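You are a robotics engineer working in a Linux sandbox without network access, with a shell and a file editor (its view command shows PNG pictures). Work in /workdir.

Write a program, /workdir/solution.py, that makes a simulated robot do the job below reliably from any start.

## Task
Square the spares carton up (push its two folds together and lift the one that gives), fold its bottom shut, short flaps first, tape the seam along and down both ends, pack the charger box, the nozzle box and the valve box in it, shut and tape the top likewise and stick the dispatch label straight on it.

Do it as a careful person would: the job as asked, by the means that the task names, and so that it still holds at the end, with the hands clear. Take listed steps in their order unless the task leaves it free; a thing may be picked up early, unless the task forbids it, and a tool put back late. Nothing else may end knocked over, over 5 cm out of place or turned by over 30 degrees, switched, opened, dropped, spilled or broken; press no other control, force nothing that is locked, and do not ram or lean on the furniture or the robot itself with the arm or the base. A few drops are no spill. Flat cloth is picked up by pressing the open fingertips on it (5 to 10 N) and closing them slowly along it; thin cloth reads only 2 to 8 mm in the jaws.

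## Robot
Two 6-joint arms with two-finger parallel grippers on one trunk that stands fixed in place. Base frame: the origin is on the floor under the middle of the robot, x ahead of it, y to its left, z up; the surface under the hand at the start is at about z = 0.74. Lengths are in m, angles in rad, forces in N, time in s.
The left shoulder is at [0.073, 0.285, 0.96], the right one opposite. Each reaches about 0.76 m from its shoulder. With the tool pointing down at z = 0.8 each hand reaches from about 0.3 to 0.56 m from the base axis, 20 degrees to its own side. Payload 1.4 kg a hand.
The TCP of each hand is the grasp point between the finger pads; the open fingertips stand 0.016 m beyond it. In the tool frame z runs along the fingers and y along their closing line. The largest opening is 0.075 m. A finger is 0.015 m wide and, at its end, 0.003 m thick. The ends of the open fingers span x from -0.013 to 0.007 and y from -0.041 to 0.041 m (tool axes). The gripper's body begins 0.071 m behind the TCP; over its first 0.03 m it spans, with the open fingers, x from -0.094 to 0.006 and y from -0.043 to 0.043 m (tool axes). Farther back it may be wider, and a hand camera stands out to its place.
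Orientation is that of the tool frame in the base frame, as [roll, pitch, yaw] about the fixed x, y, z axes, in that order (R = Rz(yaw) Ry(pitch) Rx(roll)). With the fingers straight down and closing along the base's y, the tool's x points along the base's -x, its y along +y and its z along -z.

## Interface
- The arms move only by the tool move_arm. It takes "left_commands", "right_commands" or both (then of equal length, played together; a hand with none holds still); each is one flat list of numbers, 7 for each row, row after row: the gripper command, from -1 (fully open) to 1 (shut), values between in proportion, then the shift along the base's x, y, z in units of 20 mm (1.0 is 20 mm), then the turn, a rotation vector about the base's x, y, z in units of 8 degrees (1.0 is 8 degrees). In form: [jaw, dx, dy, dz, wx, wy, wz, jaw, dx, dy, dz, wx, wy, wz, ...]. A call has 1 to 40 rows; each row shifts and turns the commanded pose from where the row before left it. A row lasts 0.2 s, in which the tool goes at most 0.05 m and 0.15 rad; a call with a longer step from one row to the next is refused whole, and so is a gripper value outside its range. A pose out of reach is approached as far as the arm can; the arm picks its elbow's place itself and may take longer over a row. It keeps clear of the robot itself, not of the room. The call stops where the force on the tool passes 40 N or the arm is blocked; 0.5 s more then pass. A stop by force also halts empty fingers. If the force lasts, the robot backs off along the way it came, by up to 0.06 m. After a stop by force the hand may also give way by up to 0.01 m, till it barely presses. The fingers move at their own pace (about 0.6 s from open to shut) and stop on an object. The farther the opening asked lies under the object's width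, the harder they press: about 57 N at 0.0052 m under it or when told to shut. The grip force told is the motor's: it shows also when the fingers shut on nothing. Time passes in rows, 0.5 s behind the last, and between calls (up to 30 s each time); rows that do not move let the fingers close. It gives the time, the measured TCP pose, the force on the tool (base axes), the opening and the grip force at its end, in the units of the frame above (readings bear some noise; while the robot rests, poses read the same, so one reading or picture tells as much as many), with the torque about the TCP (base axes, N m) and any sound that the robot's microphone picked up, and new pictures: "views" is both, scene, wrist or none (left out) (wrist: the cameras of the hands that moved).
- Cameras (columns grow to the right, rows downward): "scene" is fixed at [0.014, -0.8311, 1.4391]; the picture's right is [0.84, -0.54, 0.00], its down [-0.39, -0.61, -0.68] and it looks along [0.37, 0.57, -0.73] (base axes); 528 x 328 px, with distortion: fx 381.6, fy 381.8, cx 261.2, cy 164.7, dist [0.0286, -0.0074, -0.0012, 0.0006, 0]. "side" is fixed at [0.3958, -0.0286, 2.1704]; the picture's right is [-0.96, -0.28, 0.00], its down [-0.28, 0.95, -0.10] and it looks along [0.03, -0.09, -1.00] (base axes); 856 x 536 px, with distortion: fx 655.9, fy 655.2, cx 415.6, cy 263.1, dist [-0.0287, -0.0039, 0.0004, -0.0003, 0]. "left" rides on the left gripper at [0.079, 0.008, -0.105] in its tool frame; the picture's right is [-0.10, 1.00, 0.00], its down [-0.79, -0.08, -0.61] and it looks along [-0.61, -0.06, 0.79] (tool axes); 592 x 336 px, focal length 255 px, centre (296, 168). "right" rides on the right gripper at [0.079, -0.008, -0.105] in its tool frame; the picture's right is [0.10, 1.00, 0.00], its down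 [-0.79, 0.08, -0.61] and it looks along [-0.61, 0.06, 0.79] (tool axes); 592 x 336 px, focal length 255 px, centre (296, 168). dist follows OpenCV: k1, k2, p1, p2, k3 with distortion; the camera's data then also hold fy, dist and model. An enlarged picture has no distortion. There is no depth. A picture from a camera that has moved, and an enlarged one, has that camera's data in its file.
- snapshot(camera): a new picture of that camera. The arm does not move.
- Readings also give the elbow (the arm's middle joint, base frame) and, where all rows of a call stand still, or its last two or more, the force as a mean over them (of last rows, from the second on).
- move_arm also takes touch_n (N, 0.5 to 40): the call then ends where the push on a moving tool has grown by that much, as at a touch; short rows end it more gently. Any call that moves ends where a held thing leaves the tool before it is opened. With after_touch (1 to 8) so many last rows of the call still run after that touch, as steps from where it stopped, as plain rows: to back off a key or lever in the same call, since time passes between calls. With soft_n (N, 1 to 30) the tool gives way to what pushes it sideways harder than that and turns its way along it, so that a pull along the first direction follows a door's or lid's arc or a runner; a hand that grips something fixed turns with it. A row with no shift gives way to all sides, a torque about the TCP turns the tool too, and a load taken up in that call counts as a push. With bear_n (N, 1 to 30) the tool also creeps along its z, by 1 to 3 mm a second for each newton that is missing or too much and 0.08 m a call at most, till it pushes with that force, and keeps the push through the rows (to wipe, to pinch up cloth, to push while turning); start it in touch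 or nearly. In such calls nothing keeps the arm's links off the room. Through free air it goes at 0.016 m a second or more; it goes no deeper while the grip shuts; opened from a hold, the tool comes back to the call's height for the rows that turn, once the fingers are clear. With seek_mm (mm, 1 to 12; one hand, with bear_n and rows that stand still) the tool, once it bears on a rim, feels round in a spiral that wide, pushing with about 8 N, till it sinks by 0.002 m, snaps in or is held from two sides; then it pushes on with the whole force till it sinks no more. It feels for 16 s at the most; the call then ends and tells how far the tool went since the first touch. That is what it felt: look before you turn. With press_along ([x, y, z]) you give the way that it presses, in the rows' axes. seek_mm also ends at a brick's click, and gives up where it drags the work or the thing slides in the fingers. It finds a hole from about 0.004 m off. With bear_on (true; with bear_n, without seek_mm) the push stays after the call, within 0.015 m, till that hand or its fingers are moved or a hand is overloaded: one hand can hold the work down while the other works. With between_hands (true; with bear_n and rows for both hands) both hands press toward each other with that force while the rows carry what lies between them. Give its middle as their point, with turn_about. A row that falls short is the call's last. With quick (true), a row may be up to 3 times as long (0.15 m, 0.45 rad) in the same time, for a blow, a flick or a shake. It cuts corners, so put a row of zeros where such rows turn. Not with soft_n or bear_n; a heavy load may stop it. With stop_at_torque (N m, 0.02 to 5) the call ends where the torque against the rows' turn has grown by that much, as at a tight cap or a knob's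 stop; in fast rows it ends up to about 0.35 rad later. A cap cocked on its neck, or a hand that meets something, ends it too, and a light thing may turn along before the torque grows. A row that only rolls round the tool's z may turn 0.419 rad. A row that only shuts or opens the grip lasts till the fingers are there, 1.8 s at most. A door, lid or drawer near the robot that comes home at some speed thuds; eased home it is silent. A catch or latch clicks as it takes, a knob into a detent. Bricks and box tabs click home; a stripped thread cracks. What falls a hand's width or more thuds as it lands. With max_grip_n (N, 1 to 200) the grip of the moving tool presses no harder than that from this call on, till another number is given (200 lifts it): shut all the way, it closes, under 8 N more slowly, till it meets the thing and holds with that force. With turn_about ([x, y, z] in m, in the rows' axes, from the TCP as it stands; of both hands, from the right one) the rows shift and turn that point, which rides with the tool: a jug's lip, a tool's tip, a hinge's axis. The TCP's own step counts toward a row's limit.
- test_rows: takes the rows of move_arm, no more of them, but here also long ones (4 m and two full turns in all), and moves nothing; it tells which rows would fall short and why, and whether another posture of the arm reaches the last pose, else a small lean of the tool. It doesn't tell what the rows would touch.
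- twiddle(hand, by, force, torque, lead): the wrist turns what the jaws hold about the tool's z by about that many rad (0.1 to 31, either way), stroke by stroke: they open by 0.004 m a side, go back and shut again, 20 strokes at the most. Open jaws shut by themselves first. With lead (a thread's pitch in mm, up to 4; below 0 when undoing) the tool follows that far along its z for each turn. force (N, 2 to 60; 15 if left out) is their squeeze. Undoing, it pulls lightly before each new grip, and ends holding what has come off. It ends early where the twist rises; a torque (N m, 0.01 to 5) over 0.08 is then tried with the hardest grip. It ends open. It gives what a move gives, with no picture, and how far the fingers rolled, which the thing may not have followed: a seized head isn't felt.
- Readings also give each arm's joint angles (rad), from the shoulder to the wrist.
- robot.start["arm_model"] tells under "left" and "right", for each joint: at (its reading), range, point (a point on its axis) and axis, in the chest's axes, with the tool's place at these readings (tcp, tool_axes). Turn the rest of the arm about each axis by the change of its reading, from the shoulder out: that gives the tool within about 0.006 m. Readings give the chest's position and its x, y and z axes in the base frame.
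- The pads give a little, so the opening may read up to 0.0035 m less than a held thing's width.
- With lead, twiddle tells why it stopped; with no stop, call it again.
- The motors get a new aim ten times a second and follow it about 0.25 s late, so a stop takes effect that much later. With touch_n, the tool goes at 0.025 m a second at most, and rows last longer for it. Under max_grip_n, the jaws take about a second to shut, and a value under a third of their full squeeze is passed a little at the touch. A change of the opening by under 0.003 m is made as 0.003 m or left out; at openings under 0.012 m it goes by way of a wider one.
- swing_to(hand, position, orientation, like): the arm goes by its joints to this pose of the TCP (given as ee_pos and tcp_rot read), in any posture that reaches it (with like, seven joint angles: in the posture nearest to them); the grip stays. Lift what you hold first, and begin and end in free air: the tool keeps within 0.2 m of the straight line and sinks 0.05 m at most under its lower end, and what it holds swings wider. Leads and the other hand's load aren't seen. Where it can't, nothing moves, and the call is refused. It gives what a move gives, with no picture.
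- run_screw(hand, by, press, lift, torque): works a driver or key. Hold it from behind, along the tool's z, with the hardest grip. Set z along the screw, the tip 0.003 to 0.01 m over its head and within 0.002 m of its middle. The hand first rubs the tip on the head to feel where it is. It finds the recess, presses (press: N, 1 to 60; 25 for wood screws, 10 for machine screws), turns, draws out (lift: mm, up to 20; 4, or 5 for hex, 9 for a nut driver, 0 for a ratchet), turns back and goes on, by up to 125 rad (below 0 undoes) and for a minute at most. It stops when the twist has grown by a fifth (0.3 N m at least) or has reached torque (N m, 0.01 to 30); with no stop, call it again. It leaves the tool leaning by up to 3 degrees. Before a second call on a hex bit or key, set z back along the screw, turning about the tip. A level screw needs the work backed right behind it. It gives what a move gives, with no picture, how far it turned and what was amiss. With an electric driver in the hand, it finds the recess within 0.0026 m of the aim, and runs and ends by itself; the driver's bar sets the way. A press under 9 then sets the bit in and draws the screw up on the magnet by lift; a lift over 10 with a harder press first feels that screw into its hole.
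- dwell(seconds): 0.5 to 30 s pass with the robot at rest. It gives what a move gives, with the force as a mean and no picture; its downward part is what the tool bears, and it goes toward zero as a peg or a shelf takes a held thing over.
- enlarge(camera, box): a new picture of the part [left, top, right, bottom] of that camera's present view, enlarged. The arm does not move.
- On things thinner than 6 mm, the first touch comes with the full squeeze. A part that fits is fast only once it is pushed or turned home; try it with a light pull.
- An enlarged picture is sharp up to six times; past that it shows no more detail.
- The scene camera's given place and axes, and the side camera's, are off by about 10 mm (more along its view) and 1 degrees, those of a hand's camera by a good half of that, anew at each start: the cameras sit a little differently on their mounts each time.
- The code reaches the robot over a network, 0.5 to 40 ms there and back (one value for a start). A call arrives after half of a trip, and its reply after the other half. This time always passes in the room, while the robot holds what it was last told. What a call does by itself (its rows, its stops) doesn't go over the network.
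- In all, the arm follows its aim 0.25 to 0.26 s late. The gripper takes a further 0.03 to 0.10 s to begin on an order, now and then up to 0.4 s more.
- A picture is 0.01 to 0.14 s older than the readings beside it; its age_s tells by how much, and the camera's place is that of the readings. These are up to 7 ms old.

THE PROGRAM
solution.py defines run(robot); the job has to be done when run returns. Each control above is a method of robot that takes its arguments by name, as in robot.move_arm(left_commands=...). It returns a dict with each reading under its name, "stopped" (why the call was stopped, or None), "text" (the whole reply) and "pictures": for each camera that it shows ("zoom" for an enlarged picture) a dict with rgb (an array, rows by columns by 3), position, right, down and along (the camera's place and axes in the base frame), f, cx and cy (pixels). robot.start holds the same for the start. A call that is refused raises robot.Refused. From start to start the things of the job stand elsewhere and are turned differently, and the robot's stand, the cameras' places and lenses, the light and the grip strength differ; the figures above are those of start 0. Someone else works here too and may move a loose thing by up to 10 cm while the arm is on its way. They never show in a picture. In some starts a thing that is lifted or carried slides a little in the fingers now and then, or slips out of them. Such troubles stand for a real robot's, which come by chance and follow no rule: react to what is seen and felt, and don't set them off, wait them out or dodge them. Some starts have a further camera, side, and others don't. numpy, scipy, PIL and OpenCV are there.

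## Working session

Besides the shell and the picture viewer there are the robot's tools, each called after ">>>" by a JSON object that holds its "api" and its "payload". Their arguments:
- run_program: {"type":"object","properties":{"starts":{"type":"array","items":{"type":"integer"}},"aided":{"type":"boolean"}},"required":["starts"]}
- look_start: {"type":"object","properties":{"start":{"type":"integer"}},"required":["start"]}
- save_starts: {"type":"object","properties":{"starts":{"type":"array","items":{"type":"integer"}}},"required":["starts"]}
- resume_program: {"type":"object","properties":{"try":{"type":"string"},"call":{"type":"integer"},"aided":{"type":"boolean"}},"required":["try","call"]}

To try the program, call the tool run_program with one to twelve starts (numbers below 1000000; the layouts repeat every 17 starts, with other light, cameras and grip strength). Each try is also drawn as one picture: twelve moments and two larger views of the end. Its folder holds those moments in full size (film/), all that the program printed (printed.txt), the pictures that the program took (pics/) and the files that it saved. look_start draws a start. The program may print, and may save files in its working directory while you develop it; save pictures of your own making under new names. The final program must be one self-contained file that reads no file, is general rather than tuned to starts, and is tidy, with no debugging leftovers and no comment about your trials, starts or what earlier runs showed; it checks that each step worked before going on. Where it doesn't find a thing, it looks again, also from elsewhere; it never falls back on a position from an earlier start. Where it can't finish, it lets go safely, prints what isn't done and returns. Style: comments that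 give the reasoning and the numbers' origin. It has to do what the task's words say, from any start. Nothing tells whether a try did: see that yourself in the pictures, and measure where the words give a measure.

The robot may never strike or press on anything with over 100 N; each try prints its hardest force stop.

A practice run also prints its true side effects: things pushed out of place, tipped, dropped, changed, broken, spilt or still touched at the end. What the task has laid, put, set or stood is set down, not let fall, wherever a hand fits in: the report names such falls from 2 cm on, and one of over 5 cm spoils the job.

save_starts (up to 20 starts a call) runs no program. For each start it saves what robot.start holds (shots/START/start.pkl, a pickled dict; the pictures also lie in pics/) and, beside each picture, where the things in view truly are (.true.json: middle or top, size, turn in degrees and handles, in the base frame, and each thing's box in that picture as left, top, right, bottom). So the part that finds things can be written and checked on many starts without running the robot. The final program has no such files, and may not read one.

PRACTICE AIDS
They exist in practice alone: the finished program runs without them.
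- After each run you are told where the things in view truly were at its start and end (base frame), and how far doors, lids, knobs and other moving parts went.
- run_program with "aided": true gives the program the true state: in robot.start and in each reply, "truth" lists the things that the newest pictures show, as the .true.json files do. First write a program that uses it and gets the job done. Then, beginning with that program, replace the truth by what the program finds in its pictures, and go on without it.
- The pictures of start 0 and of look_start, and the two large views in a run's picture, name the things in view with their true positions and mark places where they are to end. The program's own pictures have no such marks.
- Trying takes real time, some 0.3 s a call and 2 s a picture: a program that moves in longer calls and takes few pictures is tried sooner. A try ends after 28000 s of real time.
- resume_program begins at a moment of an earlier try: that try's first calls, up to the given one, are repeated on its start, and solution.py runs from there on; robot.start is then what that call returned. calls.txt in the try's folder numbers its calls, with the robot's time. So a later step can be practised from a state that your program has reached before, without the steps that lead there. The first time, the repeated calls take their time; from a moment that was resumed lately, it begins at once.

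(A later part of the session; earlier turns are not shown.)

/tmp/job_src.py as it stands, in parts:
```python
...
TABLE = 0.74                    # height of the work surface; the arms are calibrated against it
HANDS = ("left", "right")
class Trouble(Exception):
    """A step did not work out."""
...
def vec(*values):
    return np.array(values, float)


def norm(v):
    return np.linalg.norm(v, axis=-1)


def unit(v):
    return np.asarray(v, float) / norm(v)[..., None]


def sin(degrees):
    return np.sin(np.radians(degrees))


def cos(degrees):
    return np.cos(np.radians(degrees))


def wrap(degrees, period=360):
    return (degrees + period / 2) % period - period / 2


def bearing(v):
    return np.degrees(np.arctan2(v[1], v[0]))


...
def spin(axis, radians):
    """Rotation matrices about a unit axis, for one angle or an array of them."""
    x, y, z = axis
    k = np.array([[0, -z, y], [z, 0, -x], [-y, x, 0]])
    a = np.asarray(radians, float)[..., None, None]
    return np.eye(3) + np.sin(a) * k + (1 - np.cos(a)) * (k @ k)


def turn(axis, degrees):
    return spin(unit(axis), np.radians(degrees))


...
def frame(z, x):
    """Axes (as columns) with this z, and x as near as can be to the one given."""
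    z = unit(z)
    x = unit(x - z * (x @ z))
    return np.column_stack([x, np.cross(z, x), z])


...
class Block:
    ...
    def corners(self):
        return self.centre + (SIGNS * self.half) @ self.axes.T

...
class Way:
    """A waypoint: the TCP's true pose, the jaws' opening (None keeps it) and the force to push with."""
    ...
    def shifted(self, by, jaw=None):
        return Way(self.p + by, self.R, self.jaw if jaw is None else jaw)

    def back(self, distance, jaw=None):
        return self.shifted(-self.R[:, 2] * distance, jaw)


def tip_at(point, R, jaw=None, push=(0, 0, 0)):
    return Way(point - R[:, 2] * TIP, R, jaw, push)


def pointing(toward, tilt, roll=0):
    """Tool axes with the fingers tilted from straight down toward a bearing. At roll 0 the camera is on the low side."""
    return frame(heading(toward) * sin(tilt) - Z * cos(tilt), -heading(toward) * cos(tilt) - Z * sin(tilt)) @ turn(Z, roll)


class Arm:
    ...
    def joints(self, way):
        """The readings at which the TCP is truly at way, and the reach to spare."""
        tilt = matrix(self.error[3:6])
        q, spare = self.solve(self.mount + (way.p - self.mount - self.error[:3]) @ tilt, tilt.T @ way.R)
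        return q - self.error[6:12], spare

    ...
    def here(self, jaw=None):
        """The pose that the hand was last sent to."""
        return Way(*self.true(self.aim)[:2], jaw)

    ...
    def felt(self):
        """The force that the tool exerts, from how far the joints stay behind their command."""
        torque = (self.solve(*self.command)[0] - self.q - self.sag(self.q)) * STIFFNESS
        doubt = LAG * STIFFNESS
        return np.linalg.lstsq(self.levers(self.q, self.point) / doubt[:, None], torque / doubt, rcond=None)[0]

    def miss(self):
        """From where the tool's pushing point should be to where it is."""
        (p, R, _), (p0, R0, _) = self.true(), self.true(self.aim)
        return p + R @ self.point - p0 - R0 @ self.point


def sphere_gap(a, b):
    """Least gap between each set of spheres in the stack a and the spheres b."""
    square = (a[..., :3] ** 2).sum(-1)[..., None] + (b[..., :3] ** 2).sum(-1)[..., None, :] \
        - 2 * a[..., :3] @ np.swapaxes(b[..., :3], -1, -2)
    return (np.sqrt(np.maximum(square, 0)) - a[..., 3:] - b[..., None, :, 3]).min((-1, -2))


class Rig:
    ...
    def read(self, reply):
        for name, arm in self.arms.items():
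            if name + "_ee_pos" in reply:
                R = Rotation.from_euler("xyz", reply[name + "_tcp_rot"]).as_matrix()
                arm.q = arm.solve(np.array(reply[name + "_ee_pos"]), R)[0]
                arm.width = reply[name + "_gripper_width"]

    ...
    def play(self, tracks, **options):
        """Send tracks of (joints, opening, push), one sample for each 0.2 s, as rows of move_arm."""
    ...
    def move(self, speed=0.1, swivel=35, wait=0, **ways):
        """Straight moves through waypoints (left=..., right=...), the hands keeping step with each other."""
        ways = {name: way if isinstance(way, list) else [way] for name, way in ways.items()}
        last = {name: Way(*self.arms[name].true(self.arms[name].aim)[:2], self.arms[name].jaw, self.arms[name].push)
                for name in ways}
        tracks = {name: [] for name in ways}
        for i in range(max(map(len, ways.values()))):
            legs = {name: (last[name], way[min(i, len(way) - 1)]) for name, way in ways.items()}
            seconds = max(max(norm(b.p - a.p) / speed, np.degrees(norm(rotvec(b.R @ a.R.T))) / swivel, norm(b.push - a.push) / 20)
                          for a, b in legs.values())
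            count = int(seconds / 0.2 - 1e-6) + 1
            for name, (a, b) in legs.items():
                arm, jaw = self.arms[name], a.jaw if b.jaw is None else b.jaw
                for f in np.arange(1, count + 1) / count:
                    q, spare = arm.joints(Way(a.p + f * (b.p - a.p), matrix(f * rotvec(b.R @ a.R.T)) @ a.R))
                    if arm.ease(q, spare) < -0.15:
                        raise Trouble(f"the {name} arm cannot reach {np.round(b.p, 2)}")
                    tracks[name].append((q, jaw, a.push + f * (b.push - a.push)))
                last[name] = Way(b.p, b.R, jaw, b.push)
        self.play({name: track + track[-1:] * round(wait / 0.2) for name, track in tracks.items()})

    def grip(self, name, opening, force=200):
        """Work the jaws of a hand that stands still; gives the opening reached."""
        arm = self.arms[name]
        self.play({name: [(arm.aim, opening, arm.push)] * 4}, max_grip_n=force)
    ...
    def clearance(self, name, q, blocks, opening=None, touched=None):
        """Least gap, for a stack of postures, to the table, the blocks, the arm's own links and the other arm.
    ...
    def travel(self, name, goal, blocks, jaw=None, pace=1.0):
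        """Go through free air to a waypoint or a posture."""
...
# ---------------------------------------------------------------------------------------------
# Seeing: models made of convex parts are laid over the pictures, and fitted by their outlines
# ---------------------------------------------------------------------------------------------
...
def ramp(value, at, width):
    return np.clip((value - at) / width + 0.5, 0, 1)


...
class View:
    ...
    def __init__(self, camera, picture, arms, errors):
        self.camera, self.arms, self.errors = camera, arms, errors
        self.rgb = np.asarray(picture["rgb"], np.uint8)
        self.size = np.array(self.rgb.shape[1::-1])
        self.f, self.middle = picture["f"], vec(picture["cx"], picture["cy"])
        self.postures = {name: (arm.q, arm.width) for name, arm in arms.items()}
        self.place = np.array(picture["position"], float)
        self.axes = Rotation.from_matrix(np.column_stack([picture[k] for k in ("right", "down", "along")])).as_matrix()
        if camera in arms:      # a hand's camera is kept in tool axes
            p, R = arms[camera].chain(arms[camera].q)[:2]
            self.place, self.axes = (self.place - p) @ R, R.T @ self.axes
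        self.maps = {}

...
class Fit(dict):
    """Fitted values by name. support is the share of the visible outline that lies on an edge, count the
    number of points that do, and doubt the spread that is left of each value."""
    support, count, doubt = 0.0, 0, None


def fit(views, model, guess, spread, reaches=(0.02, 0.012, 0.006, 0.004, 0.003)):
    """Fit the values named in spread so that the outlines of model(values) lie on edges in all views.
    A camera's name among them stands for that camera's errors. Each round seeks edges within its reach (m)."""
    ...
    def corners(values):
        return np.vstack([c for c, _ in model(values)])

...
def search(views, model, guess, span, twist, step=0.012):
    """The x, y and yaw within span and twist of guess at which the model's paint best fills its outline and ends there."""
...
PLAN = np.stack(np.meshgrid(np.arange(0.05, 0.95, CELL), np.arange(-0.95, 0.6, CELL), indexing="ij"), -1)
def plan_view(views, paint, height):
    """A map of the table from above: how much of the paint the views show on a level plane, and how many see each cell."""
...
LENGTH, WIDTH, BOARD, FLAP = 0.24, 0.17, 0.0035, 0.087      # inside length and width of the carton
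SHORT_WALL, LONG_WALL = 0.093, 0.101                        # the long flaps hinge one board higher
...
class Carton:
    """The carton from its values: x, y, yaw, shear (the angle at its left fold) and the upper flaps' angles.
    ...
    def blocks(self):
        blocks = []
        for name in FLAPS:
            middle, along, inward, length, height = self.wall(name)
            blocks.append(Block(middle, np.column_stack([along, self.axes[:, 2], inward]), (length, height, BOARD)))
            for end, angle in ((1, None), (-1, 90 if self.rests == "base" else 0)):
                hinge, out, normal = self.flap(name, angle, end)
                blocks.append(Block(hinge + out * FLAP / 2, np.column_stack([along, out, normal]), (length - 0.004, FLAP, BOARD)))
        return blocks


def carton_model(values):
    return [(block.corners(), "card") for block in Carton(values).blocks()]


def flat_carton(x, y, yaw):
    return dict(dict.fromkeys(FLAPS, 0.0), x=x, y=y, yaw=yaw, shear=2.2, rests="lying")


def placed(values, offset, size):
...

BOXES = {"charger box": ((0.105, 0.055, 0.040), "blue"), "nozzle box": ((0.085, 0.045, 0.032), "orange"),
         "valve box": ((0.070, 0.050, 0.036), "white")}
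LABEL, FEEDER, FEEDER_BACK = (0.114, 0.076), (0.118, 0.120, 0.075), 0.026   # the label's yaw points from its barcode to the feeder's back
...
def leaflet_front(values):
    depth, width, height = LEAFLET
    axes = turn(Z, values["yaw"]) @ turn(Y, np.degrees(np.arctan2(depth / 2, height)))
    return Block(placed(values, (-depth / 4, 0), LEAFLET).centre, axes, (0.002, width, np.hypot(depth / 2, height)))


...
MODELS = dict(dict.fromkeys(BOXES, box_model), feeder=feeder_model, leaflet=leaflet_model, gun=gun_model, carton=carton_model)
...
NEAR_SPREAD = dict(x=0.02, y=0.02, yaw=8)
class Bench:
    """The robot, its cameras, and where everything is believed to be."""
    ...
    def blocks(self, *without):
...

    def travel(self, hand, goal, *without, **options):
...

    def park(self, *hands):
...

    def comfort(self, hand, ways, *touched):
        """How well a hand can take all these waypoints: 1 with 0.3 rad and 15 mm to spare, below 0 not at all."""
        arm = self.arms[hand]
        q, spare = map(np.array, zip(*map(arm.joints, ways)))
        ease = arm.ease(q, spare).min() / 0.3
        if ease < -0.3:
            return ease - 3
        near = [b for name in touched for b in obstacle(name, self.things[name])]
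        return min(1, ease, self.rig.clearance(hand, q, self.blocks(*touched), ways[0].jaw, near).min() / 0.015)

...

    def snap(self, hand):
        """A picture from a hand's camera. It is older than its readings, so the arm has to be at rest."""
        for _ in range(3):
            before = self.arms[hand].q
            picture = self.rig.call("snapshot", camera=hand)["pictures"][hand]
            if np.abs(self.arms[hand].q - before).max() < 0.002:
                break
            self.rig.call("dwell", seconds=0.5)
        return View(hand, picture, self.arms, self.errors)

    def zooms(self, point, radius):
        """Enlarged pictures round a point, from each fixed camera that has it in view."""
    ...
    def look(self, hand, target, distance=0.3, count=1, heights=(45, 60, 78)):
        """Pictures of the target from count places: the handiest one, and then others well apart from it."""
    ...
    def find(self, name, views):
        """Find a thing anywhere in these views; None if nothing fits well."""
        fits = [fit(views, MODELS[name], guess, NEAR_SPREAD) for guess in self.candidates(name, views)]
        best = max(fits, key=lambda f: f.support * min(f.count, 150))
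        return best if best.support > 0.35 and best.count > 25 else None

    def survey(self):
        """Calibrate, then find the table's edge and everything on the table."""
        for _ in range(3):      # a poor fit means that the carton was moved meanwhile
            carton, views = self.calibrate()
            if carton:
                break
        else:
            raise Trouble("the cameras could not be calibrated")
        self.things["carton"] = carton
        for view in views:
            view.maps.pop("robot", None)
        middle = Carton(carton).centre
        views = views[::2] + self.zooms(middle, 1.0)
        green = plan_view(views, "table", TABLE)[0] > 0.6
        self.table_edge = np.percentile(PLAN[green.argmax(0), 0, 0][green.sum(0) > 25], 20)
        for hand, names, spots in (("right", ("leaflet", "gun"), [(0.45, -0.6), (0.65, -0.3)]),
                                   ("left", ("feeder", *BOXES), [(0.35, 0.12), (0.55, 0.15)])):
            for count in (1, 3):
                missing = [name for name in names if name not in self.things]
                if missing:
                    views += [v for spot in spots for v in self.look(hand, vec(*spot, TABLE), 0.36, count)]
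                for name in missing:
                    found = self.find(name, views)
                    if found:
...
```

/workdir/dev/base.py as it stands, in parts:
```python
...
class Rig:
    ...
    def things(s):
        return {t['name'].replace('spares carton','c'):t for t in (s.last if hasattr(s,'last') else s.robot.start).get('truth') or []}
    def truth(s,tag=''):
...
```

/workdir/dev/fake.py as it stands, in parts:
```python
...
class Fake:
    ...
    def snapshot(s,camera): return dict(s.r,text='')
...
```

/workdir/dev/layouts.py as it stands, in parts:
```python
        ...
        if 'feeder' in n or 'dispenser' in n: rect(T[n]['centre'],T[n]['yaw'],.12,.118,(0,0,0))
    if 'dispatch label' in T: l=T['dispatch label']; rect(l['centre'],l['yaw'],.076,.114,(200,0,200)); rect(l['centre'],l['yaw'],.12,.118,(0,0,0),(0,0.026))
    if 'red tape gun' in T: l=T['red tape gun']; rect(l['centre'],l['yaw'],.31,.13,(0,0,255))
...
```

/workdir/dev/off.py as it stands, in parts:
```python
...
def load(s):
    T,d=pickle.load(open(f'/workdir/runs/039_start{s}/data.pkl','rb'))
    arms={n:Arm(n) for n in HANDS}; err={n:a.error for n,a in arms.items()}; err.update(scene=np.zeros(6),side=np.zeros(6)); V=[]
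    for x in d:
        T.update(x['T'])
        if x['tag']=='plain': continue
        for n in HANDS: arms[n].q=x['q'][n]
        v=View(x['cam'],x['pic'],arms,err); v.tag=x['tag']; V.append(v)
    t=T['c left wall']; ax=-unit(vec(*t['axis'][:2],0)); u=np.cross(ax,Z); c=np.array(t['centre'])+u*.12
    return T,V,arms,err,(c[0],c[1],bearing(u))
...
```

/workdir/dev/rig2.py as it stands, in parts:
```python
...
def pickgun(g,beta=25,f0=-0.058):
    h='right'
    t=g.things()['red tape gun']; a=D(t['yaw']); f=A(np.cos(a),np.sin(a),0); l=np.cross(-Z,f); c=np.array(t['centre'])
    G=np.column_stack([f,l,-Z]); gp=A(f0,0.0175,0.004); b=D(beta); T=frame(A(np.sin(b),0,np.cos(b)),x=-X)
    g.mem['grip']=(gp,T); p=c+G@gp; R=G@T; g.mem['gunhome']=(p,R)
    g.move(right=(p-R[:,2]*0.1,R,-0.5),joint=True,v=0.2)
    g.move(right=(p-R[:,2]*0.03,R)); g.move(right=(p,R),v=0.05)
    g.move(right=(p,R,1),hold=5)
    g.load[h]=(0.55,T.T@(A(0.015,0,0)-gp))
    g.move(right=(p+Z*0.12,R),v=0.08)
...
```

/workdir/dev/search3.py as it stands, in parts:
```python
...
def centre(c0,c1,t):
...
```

```bash
cd /workdir; python3 - <<'E'
import re
p='src/b_arm.py'; s=open(p).read()
s=s.replace('''                last[name] = Way(b.p, b.R, jaw, b.push)
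        self.play(''','''                last[name] = Way(b.p, b.R, jaw, b.push)
        # The spheres are about 10 mm fatter than the arms.
        gap = sphere_gap(*[arm.spheres(np.array([arm.aim] + [q for q, _, _ in tracks.get(name, [])])) for name, arm in self.arms.items()])
        if gap.min() < min(gap[0] - 0.003, -0.012):
            raise Trouble("the arms would meet")
        self.play(''')
open(p,'w').write(s)
p='src/e_look.py'; s=open(p).read()
a=s.index('    def comfort('); b=s.index('    def snap(')
s=s[:a]+'''    def room(self, points, *without):
        """The least gap from each set of points to the things on the bench."""
        spheres = np.concatenate([points, 0 * points[..., :1]], -1)
        return np.min([block.gap(spheres).min(-1) for block in self.blocks(*without)], axis=0)

    def comfort(self, hand, ways, *without, touched=(), beside=None):
        """How well a hand can take all these waypoints: 1 with 0.3 rad and 15 mm to spare, below 0 not at all.
        Its fingertips may touch the blocks in touched; the other hand takes the waypoints in beside meanwhile."""
        arm, other = self.arms[hand], self.arms[HANDS[hand == "left"]]
        q, spare = map(np.array, zip(*map(arm.joints, ways)))
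        ease = arm.ease(q, spare).min() / 0.3
        if ease < -0.3:
            return ease - 3
        gap = self.rig.clearance(hand, q, self.blocks(*without), ways[0].jaw, touched).min()
        if beside:
            facing = other.spheres(np.array([other.joints(way)[0] for way in beside]), beside[0].jaw)
            gap = min(gap, sphere_gap(arm.spheres(q, ways[0].jaw), facing).min())
        return min(1, ease, gap / 0.015)

    @staticmethod
    def choose(score, options):
        """Of the options (each with its cost first), the one that scores best after its cost, and its score."""
        best, best_score, best_net = None, -np.inf, -np.inf
        for cost, *option in sorted(options, key=lambda o: o[0]):
            if 1 - cost <= best_net:
                break
            value = score(*option)
            if value - cost > best_net:
                best, best_score, best_net = option, value, value - cost
        return best, best_score

'''+s[b:]
s=s.replace('''        green = plan_view(views, "table", TABLE)[0] > 0.6
        self.table_edge = np.percentile(PLAN[green.argmax(0), 0, 0][green.sum(0) > 25], 20)
''','''        covered = (plan_view(views, "table", TABLE)[0] + plan_view(views, "card", TABLE)[0])[:, np.abs(PLAN[0, :, 1] - middle[1]) < 0.45]
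        self.table_edge = PLAN[np.argmax(np.median(covered, axis=1) > 0.6), 0, 0]
''')
s=s.replace('''    def survey(self):''','''    def refit(self, name, views, *variants, **spread):
        """Bring a thing's values up to date, from the last ones or variants of them. If it was moved, it is sought 13 cm round."""
        model, spread = MODELS[name], dict(NEAR_SPREAD, **spread)
        guesses = [dict(self.things[name], **variant) for variant in variants or [{}]]
        best = max((fit(views, model, guess, spread) for guess in guesses), key=Fit.merit)
        if best.support < 0.6:
            best = max([best] + [fit(views, model, search(views, model, guess, 0.13, 40), spread) for guess in guesses], key=Fit.merit)
        if best.support > 0.3 and best.count > 20:
            self.things[name] = best
        return best

    def survey(self):''')
s=s.replace('best = max(fits, key=lambda f: f.support * min(f.count, 150))','best = max(fits, key=Fit.merit)')
open(p,'w').write(s)
p='src/c_vision.py'; s=open(p).read()
s=s.replace('''    support, count, doubt = 0.0, 0, None
''','''    support, count, doubt = 0.0, 0, None

    def merit(self):
        return self.support * min(self.count, 150)
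''')
open(p,'w').write(s)
p='src/d_things.py'; s=open(p).read()
s=s.replace('''        return blocks


def carton_model''','''        return blocks

    def points(self):
        """Points 3 cm apart all over its boards."""
        return np.vstack([block.spheres(0.02)[:, :3] for block in self.blocks()] + [block.corners() for block in self.blocks()])

    def but(self, **changes):
        return Carton(dict(self.values, **changes))


def carton_model''')
open(p,'w').write(s)
E
cat > src/f_square.py <<'E'


# ---------------------------------------------------------------------------------------------
# Squaring the carton up
# ---------------------------------------------------------------------------------------------

class Squarer(Bench):
    """Pushes the carton about, opens it into a tube and stands that on end."""

    @property
    def carton(self):
        return Carton(self.things["carton"])

    def spot(self, yaw):
        """Where both arms work best: 0.4 m out and 0.2 m to the right, if the table's edge and the leaflet allow."""
        front = leaflet_front(self.things["leaflet"]).corners()[:, 0].min()
        return dict(x=max(min(0.40, front - 0.17), self.table_edge + 0.12), y=-0.21, yaw=yaw)

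    def see_carton(self, *variants, hands=HANDS, **spread):
        """Fit the carton anew, from the fixed cameras and from these hands."""
        middle = self.carton.centre
        views = [view for hand in hands for view in self.look(hand, middle, 0.36)] + self.zooms(middle, 0.3)
        return self.refit("carton", views, *variants, **spread)

    def pushes(self, goal):
        """Straight pushes on the carton's outline [(start, direction, length)], those first that bring it nearest to goal.

        It slides as a plate whose friction acts 0.14 m from its middle; the fingertip holds within 30 degrees of square."""
        carton, arm_of_friction = self.carton, 0.14
        flat = carton.shear < 10
        half = vec(LENGTH / 2 + WIDTH / 2 * flat + BOARD, LONG_WALL / 2 + FLAP if carton.rests == "lying" else WIDTH / 2 + BOARD, 0)
        sides = [(side, np.cross(Z, side)) for side in (X, Y, -X, -Y) if flat or carton.rests != "lying" or side[0]]
        # On a lying tube only the walls between the flaps are firm.
        reach = half * 0.8 if flat or carton.rests != "lying" else vec(0, LONG_WALL / 3, 0)
        starts, inward, ways = map(np.array, zip(*[(side * half + s * along * reach, -side, -turn(Z, carton.yaw + slant) @ side)
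                                                   for side, along in sides for s in np.linspace(-1, 1, 7) for slant in (-25, 0, 25)]))
        rim = np.vstack([side * half + np.linspace(-1, 1, 9)[:, None] * np.cross(Z, side) * half for side in (X, Y, -X, -Y)])
        place, yaw = np.tile(vec(*carton.centre[:2], TABLE + 0.02), (len(ways), 1)), np.full(len(ways), np.radians(carton.yaw))
        allowed = min(0.012, self.room(place[0] + rim @ turn(Z, carton.yaw).T, "carton") - 0.002)
        found, alive = [], np.ones(len(ways), bool)
        for step in range(1, 15):
            axes = spin(Z, yaw)
            lever = np.cross(Z, (axes @ starts[..., None])[..., 0])
            force = ways - lever * ((lever * ways).sum(1) / (arm_of_friction ** 2 + norm(lever) ** 2))[:, None]
            place, yaw = place + 0.01 * force, yaw + 0.01 * (lever * force).sum(1) / arm_of_friction ** 2
            alive &= (unit(force) * (axes @ inward[..., None])[..., 0]).sum(1) > cos(30)
            alive &= self.room(place[:, None] + rim @ np.swapaxes(axes, 1, 2), "carton") > allowed
            alive &= place[:, 0] > min(self.table_edge + 0.11, carton.centre[0])
            off = np.hypot(norm(place[:, :2] - vec(goal["x"], goal["y"])), 0.2 * np.radians(wrap(np.degrees(yaw) - goal["yaw"])))
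            found += [(off[i], i, 0.01 * step) for i in np.flatnonzero(alive)]
        height = TABLE if flat else carton.centre[2] - 0.03
        best = {i: length for _, i, length in sorted(found, reverse=True)}
        order = dict.fromkeys(i for _, i, _ in sorted(found))
        return [(vec(*carton.centre[:2], height) + turn(Z, carton.yaw) @ starts[i], ways[i], best[i]) for i in order]

    def shove(self, goal):
        """One push with a fingertip toward the goal."""
        carton = self.carton
        down = -2 * Z * (carton.shear < 10)     # on the table, to catch the edge of the flat carton

        def ways(R):
            before = tip_at(start - 0.025 * direction, R, 0)
            end = tip_at(start + (length - 0.004) * direction, R, 0, down + 1.5 * direction)
            return [before.back(0.05), before, Way(before.p, R, 0, down), end, end.shifted(-0.025 * direction).back(0.04)]

        def score(hand, R):
            return min(self.comfort(hand, ways(R)[:2], "carton", touched=carton.blocks()), self.comfort(hand, ways(R)[3:], "carton"))

        for start, direction, length in self.pushes(goal)[:30]:
            options = [(tilt / 150 + abs(off) / 400 + abs(roll) / 400, hand, pointing(bearing(start - arm.mount) + off, tilt, roll))
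                       for hand, arm in self.arms.items() for tilt in (5, 25, 45) for off in (-50, 0, 50) for roll in (-60, 0, 60)]
            (hand, R), ease = self.choose(score, options)
            if ease > 0.3 and (start - 0.025 * direction)[0] > self.table_edge + 0.015:
                break
        else:
            raise Trouble("there is no way to push the carton to its place")
        self.park(HANDS[hand == "left"])
        self.travel(hand, ways(R)[0])
        self.rig.move(speed=0.05, **{hand: ways(R)[1:]})
        moved = carton.centre + direction * length * 0.7
        self.see_carton({}, dict(x=moved[0], y=moved[1]), hands=[hand])

    def bring(self, goal, ready):
        """Push the carton toward the goal till ready() holds."""
        for _ in range(14):
            if ready():
                return
            self.shove(goal)
        raise Trouble("the carton could not be pushed to its place")

    def squeeze(self, steps, slide, lean, left_ahead, right_ahead):
        """Waypoints of both hands' shut fingertips at the two folds, for steps of (shear, force, gap to the folds).

        The left one leans under its fold and bears on the lower board. The right one stands upright, bears on
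        the upper board and takes its fold up along the arc. From 30 degrees on the carton slides to the right."""
        carton = self.carton
        u, w = carton.u, carton.w
        fold = vec(*carton.centre[:2], TABLE) - u * (LENGTH + WIDTH * cos(carton.shear)) / 2
        upright, left, right = frame(-Z, -w), [], []
        for shear, force, gap in steps:
            at, risen = fold + u * slide * ramp(shear, 55, 60), min(shear, 90)
            R = turn(w, -np.interp(shear, (15, 60, 110), (lean, 35, 48))) @ turn(u, left_ahead) @ upright
            left.append(tip_at(at - u * (0.005 + gap), R, 0, u * force - Z * 4 * (force > 0)))
            R = turn(w, 0.3 * risen) @ turn(u, right_ahead + 0.2 * risen) @ upright
            # Up to 90 degrees the fold rides 15 mm up the finger; beyond, the tip bears on the wall below it.
            wall, out = u * cos(shear) + Z * sin(shear), u * sin(shear) - Z * cos(shear)
            riding = WIDTH * wall + u * 0.006 - Z * min(0.008 + 0.0001 * shear, WIDTH * sin(shear))
            tip = riding + ramp(shear, 90, 30) * (0.145 * wall + 0.007 * out - riding)
            right.append(tip_at(at + u * (LENGTH + gap) + tip, R, 0, -u * force - Z * 2 * ramp(shear, 100, 20) * (force > 0)))
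        return left, right

    def plan_squeeze(self):
        """The slide and the hands' leans that suit this place best, and how well they do."""
        carton, steps = self.carton, [(0, 0, 0.02), (0, 0, 0), (30, 0, 0), (70, 0, 0), (110, 0, 0)]
        slides = np.arange(0, 0.13, 0.02)
        # Bent past square, the tube leans out 13 cm over its left fold.
        bent = [carton.but(shear=142, **dict(zip("xy", carton.centre + carton.u * (s + WIDTH / 2 * (cos(142) - cos(carton.shear)))))) for s in slides]
        room = {s: self.room(c.points(), "carton") / 0.02 for s, c in zip(slides, bent)}
        options = [(slide * 2 + (35 - lean) / 60 + abs(ahead - 25) / 200, slide, lean, ahead)
                   for slide in slides for lean in (35, 25, 15) for ahead in (10, 25, 40, 55)]
        left, left_ease = self.choose(lambda s, *o: min(room[s], self.comfort("left", self.squeeze(steps, s, *o, 0)[0], "carton")), options)
        beside = self.squeeze(steps, *left, 0)[0]
        right, right_ease = self.choose(lambda a: self.comfort("right", self.squeeze(steps, *left, a)[1], "carton", beside=beside),
                                        [(abs(ahead - 10) / 200, ahead) for ahead in (-5, 10, 25, 40)])
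        return left + right, min(left_ease, right_ease)

    def square(self):
        """Push the folds together, lift the right one, and bend the tube past square so that it stays open."""
        self.bring(dict(self.spot(-82), y=-0.29), lambda: self.plan_squeeze()[1] > 0.4)
        plan, rig = self.plan_squeeze()[0], self.rig
        self.note("plan", plan, self.plan_squeeze()[1])

        def go(steps, hands=HANDS, **options):
            rig.move(**{hand: way for hand, way in zip(HANDS, self.squeeze(steps, *plan)) if hand in hands}, **options)
            self.note(steps[-1])

        self.park(*HANDS)
        for hand, (way,) in zip(HANDS, self.squeeze([(0, 0, 0.018)], *plan)):
            self.travel(hand, way.shifted(Z * 0.05))
        go([(0, 0, 0.018)], speed=0.06)
        go([(0, 0.1, 0.018), (0, 4, 0)], speed=0.03)
        for F in (8, 11, 14, 17, 20):
            go([(10, F, 0)], speed=0.03, wait=0.4)
        go([(15, 9, 0), (30, 4, 0)], speed=0.04)
        go([(45, 3, 0), (60, 2, 0), (75, 1.5, 0), (90, 1.5, 0), (110, 1.5, 0)], speed=0.07)
        rig.move(left=[self.arms["left"].here().back(0.05), self.arms["left"].here().back(0.12).shifted(Z * 0.03)])
        go([(125, 1.5, 0), (142, 2, 0)], ["right"], speed=0.05, wait=2)
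        go([(125, 1, 0), (110, 0, 0), (90, 0, 0), (75, 0, 0.03)], ["right"], speed=0.07)
        rig.move(right=self.arms["right"].here().back(0.05))
        carton = self.carton
        x, y, _ = carton.centre + carton.u * (plan[0] - WIDTH / 2 * cos(carton.shear))
        self.things["carton"] = dict(carton.values, x=x, y=y, shear=85)
        self.see_carton({}, dict(shear=55), dict(shear=105), shear=15)
E
cat > dev/h.py <<'E'
"""dev harness: builds src/*.py into the module job, logs, pickles"""
import os
os.environ.setdefault('OPENBLAS_NUM_THREADS','1'); os.environ.setdefault('OMP_NUM_THREADS','1')
import sys,glob,pickle,time,types,json,traceback,hashlib
SRC=''.join(open(f).read() for f in sorted(glob.glob('/workdir/src/*.py')))
INRUN='/runs/' in os.getcwd()
path=os.path.abspath('job_src.txt') if INRUN else '/tmp/job_src.py'
open(path,'w').write(SRC)
job=types.ModuleType('job'); sys.modules['job']=job; exec(compile(SRC,path,'exec'),job.__dict__)
from job import *
cv2.setNumThreads(1)
np.set_printoptions(precision=3,suppress=True,linewidth=220,legacy='1.25')
Top=[c for c in job.__dict__.values() if isinstance(c,type) and issubclass(c,Bench)][-1]
def things(r): return {t['name'].replace('spares carton','c'):t for t in r.get('truth') or []}
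class Dev:
    """wraps the robot: counts calls, keeps the truth, logs"""
    def __init__(s,robot,n=0):
        s.robot=robot; s.start=robot.start; s.Refused=robot.Refused; s.n=n; s.T=things(robot.start); s.fresh=set(s.T); s.t=robot.start.get('time_s',0); s.f=open('log.txt','w') if INRUN else sys.stdout; s.last=robot.start
    def log(s,*a): print(f'[{s.n} {s.t:.0f}s]',*a,file=s.f); s.f.flush()
    def __getattr__(s,name):
        def call(**k):
            r=getattr(s.robot,name)(**k); s.n+=1; s.t=r.get('time_s',s.t); s.last=r
            if name in('snapshot','enlarge'): t=things(r); s.T.update(t); s.fresh=set(t)
            x=[l[:90] for l in r['text'].split('\n') if l.lower().startswith(('heard','sound'))]
            if x or r.get('stopped'): s.log('  ',x,(r.get('stopped') or '')[:150])
            return r
        return call
def dump(b,name=None):
    r=b.rig.robot; b.rig.robot=None
    for v in b.first.values(): v.maps={}
    try: pickle.dump((b.__dict__,r.n,r.T),open(name or f'state_{r.n}.pkl','wb'))
    finally: b.rig.robot=r
def restore(robot,name):
    D,n,T=pickle.load(open(name if name[0]=='/' else '/workdir/runs/'+name,'rb')); b=Top.__new__(Top); b.__dict__.update(D)
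    d=Dev(robot,n); d.T=dict(T,**d.T); b.rig.robot=d; b.rig.read(robot.start); return b,d
def begin(robot):
    """a bench after its survey, from the cache if this start was surveyed before"""
    d=Dev(robot); b=Top(d); f='/workdir/dev/cache/'+hashlib.md5(np.round(robot.start['pictures']['scene']['position'],4).tobytes()).hexdigest()[:8]+'.pkl'
    if os.path.exists(f):
        b.things,e,b.table_edge,T=pickle.load(open(f,'rb')); b.unseen=[]; d.T=dict(T,**d.T)
        for k in e: b.errors[k][:]=e[k]
    else:
        b.survey(); pickle.dump((b.things,b.errors,b.table_edge,d.T),open(f,'wb')); d.log(compare(b,d.T),'edge %.3f'%b.table_edge)
    return b,d
def cstr(T,fresh=None):
    g=lambda n:(T['c '+n]['now'] if 'c '+n in T and (fresh is None or 'c '+n in fresh) else None)
    f=lambda v:'-' if v is None else '%.0f'%v
    t=T.get('c') if fresh is None or 'c' in fresh else None
    sh=[v for v in(g('left wall'),g('right wall')) if v is not None]
    o='sh '+f(sh[0] if sh else None)
    for e in('bottom','top'): o+=' %s '%e[0]+','.join(f(g(f'{k} {e} flap')) for k in('left','right','front','back'))
    if t: o+=' wall(%.3f,%.3f,%.3f) yaw %.0f tilt %.0f'%(*t['centre'],t['yaw'],t['tilt'])
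    return o
def note(b,*a,truth=True):
    d=b.rig.robot; o=''
    if truth and INRUN and d.start.get('truth') is not None:
        d.snapshot(camera='side' if 'side' in b.first else 'scene'); o=cstr(d.T,d.fresh)
    d.log(*[round(x,3) if isinstance(x,float) else x for x in a],'|',o,'|',*['%s miss%s felt%s'%(h[0],np.round(r.miss()*1e3).astype(int),np.round(r.felt()).astype(int)) for h,r in b.arms.items() if r.push.any()])
Bench.note=note
def vstr(f): return ' '.join('%s %s'%(k,('%.3f' if k in'xy' else '%.0f')%v) for k,v in f.items() if isinstance(v,(int,float)) and v)+' (%.2f %d)'%(getattr(f,'support',0),getattr(f,'count',0))
_refit=Bench.refit
def refit(b,name,views,*a,**k):
    old=dict(b.things[name]); f=_refit(b,name,views,*a,**k); d=b.rig.robot
    d.log('refit',name,vstr(f),'|',cstr(d.T) if name=='carton' else compare(b,d.T,name))
    if INRUN:
        for v in views: v.maps={}
        pickle.dump((name,old,f,views,d.T),open(f'fit_{d.n}.pkl','wb'))
    return f
Bench.refit=refit
def compare(b,T,only=None):
    o=[]
    for n,tn,dy,per in(('gun','red tape gun',0,360),('feeder','dispatch label',90,360),('leaflet','carton leaflet',90,360),('charger box',0,0,180),('nozzle box',0,0,180),('valve box',0,90,180)):
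        t=T.get(tn or n); v=b.things.get(n)
        if only and n!=only: continue
        if t and v: o.append('%s %d,%d,%.0f(%.2f %d)'%(n[:3],(v['x']-t['centre'][0])*1e3,(v['y']-t['centre'][1])*1e3,wrap(v['yaw']-t['yaw']-dy,per),getattr(v,'support',0),getattr(v,'count',0)))
        elif not v: o.append(n[:3]+' MISSING')
    return ' '.join(o)
def steps(b,d,*names):
    """run steps, saving the state after each"""
    try:
        for n in names:
            getattr(b,n)() if isinstance(n,str) else n(); dump(b); d.log('DONE',n if isinstance(n,str) else '')
    except Trouble as e: d.log('TROUBLE',e,[f'{f.name}:{f.lineno}' for f in traceback.extract_tb(e.__traceback__)][1:]); dump(b)
    except Exception: d.log(traceback.format_exc()[-900:])
    d.log('cpu %.0f'%time.process_time())
E
mkdir -p dev/cache; cat > solution.py <<'E'
import sys; sys.path.insert(0,'/workdir/dev')
from h import *
def run(robot):
    try: b,d=begin(robot)
    except Trouble as e: open('log.txt','a').write('TROUBLE %s'%e); return
    steps(b,d,'square')
E
cat > /tmp/t1.py <<'E'
import sys; sys.path.insert(0,'/workdir/dev')
from fake import *
for s in (10,9,0,12):
    f=Fake(s); d=Dev(f); b=Top(d)
    th,err,edge,V,T=pickle.load(open(f'/workdir/runs/040_start{s}/views.pkl','rb'))
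    b.things=th; b.table_edge=edge; b.unseen=[]
    for k in err: b.errors[k][:]=err[k]
    t=time.time(); print(s,b.plan_squeeze(),time.time()-t)
    t=time.time(); print(b.pushes(dict(b.spot(-82),y=-.29))[:3],time.time()-t)
E
python3 /tmp/t1.py
```

```text
10 ([0.1, 15, 25, 10], 0.9085198811416155) 0.1947925090789795
[(array([ 0.435, -0.007,  0.74 ]), array([-0.424, -0.906,  0.   ]), 0.07), (array([ 0.472, -0.008,  0.74 ]), array([-0.424, -0.906,  0.   ]), 0.06), (array([ 0.508, -0.008,  0.74 ]), array([-0.424, -0.906,  0.   ]), 0.06)] 0.04442906379699707
9 ([0.1, 25, 25, 25], 0.8082433230588896) 0.1694340705871582
[(array([ 0.639, -0.313,  0.74 ]), array([-1.   , -0.008,  0.   ]), 0.1), (array([ 0.638, -0.258,  0.74 ]), array([-1.   , -0.008,  0.   ]), 0.1), (array([ 0.638, -0.258,  0.74 ]), array([-0.91 ,  0.415,  0.   ]), 0.1)] 0.04204845428466797
0 ([0.1, 15, 40, 10], -0.06261120198287422) 0.19359278678894043
[(array([ 0.225, -0.432,  0.74 ]), array([0.822, 0.57 , 0.   ]), 0.07), (array([ 0.216, -0.377,  0.74 ]), array([0.822, 0.57 , 0.   ]), 0.07), (array([ 0.225, -0.432,  0.74 ]), array([0.986, 0.169, 0.   ]), 0.07)] 0.04350543022155762
12 ([0.08, 15, 10, 40], -8.191741911629997) 0.09983944892883301
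[(array([ 0.705, -0.354,  0.74 ]), array([-0.91 , -0.415,  0.   ]), 0.14), (array([ 0.705, -0.318,  0.74 ]), array([-0.91 , -0.415,  0.   ]), 0.14), (array([ 0.61 , -0.106,  0.74 ]), array([-0.008, -1.   ,  0.   ]), 0.14)] 0.04314112663269043
```

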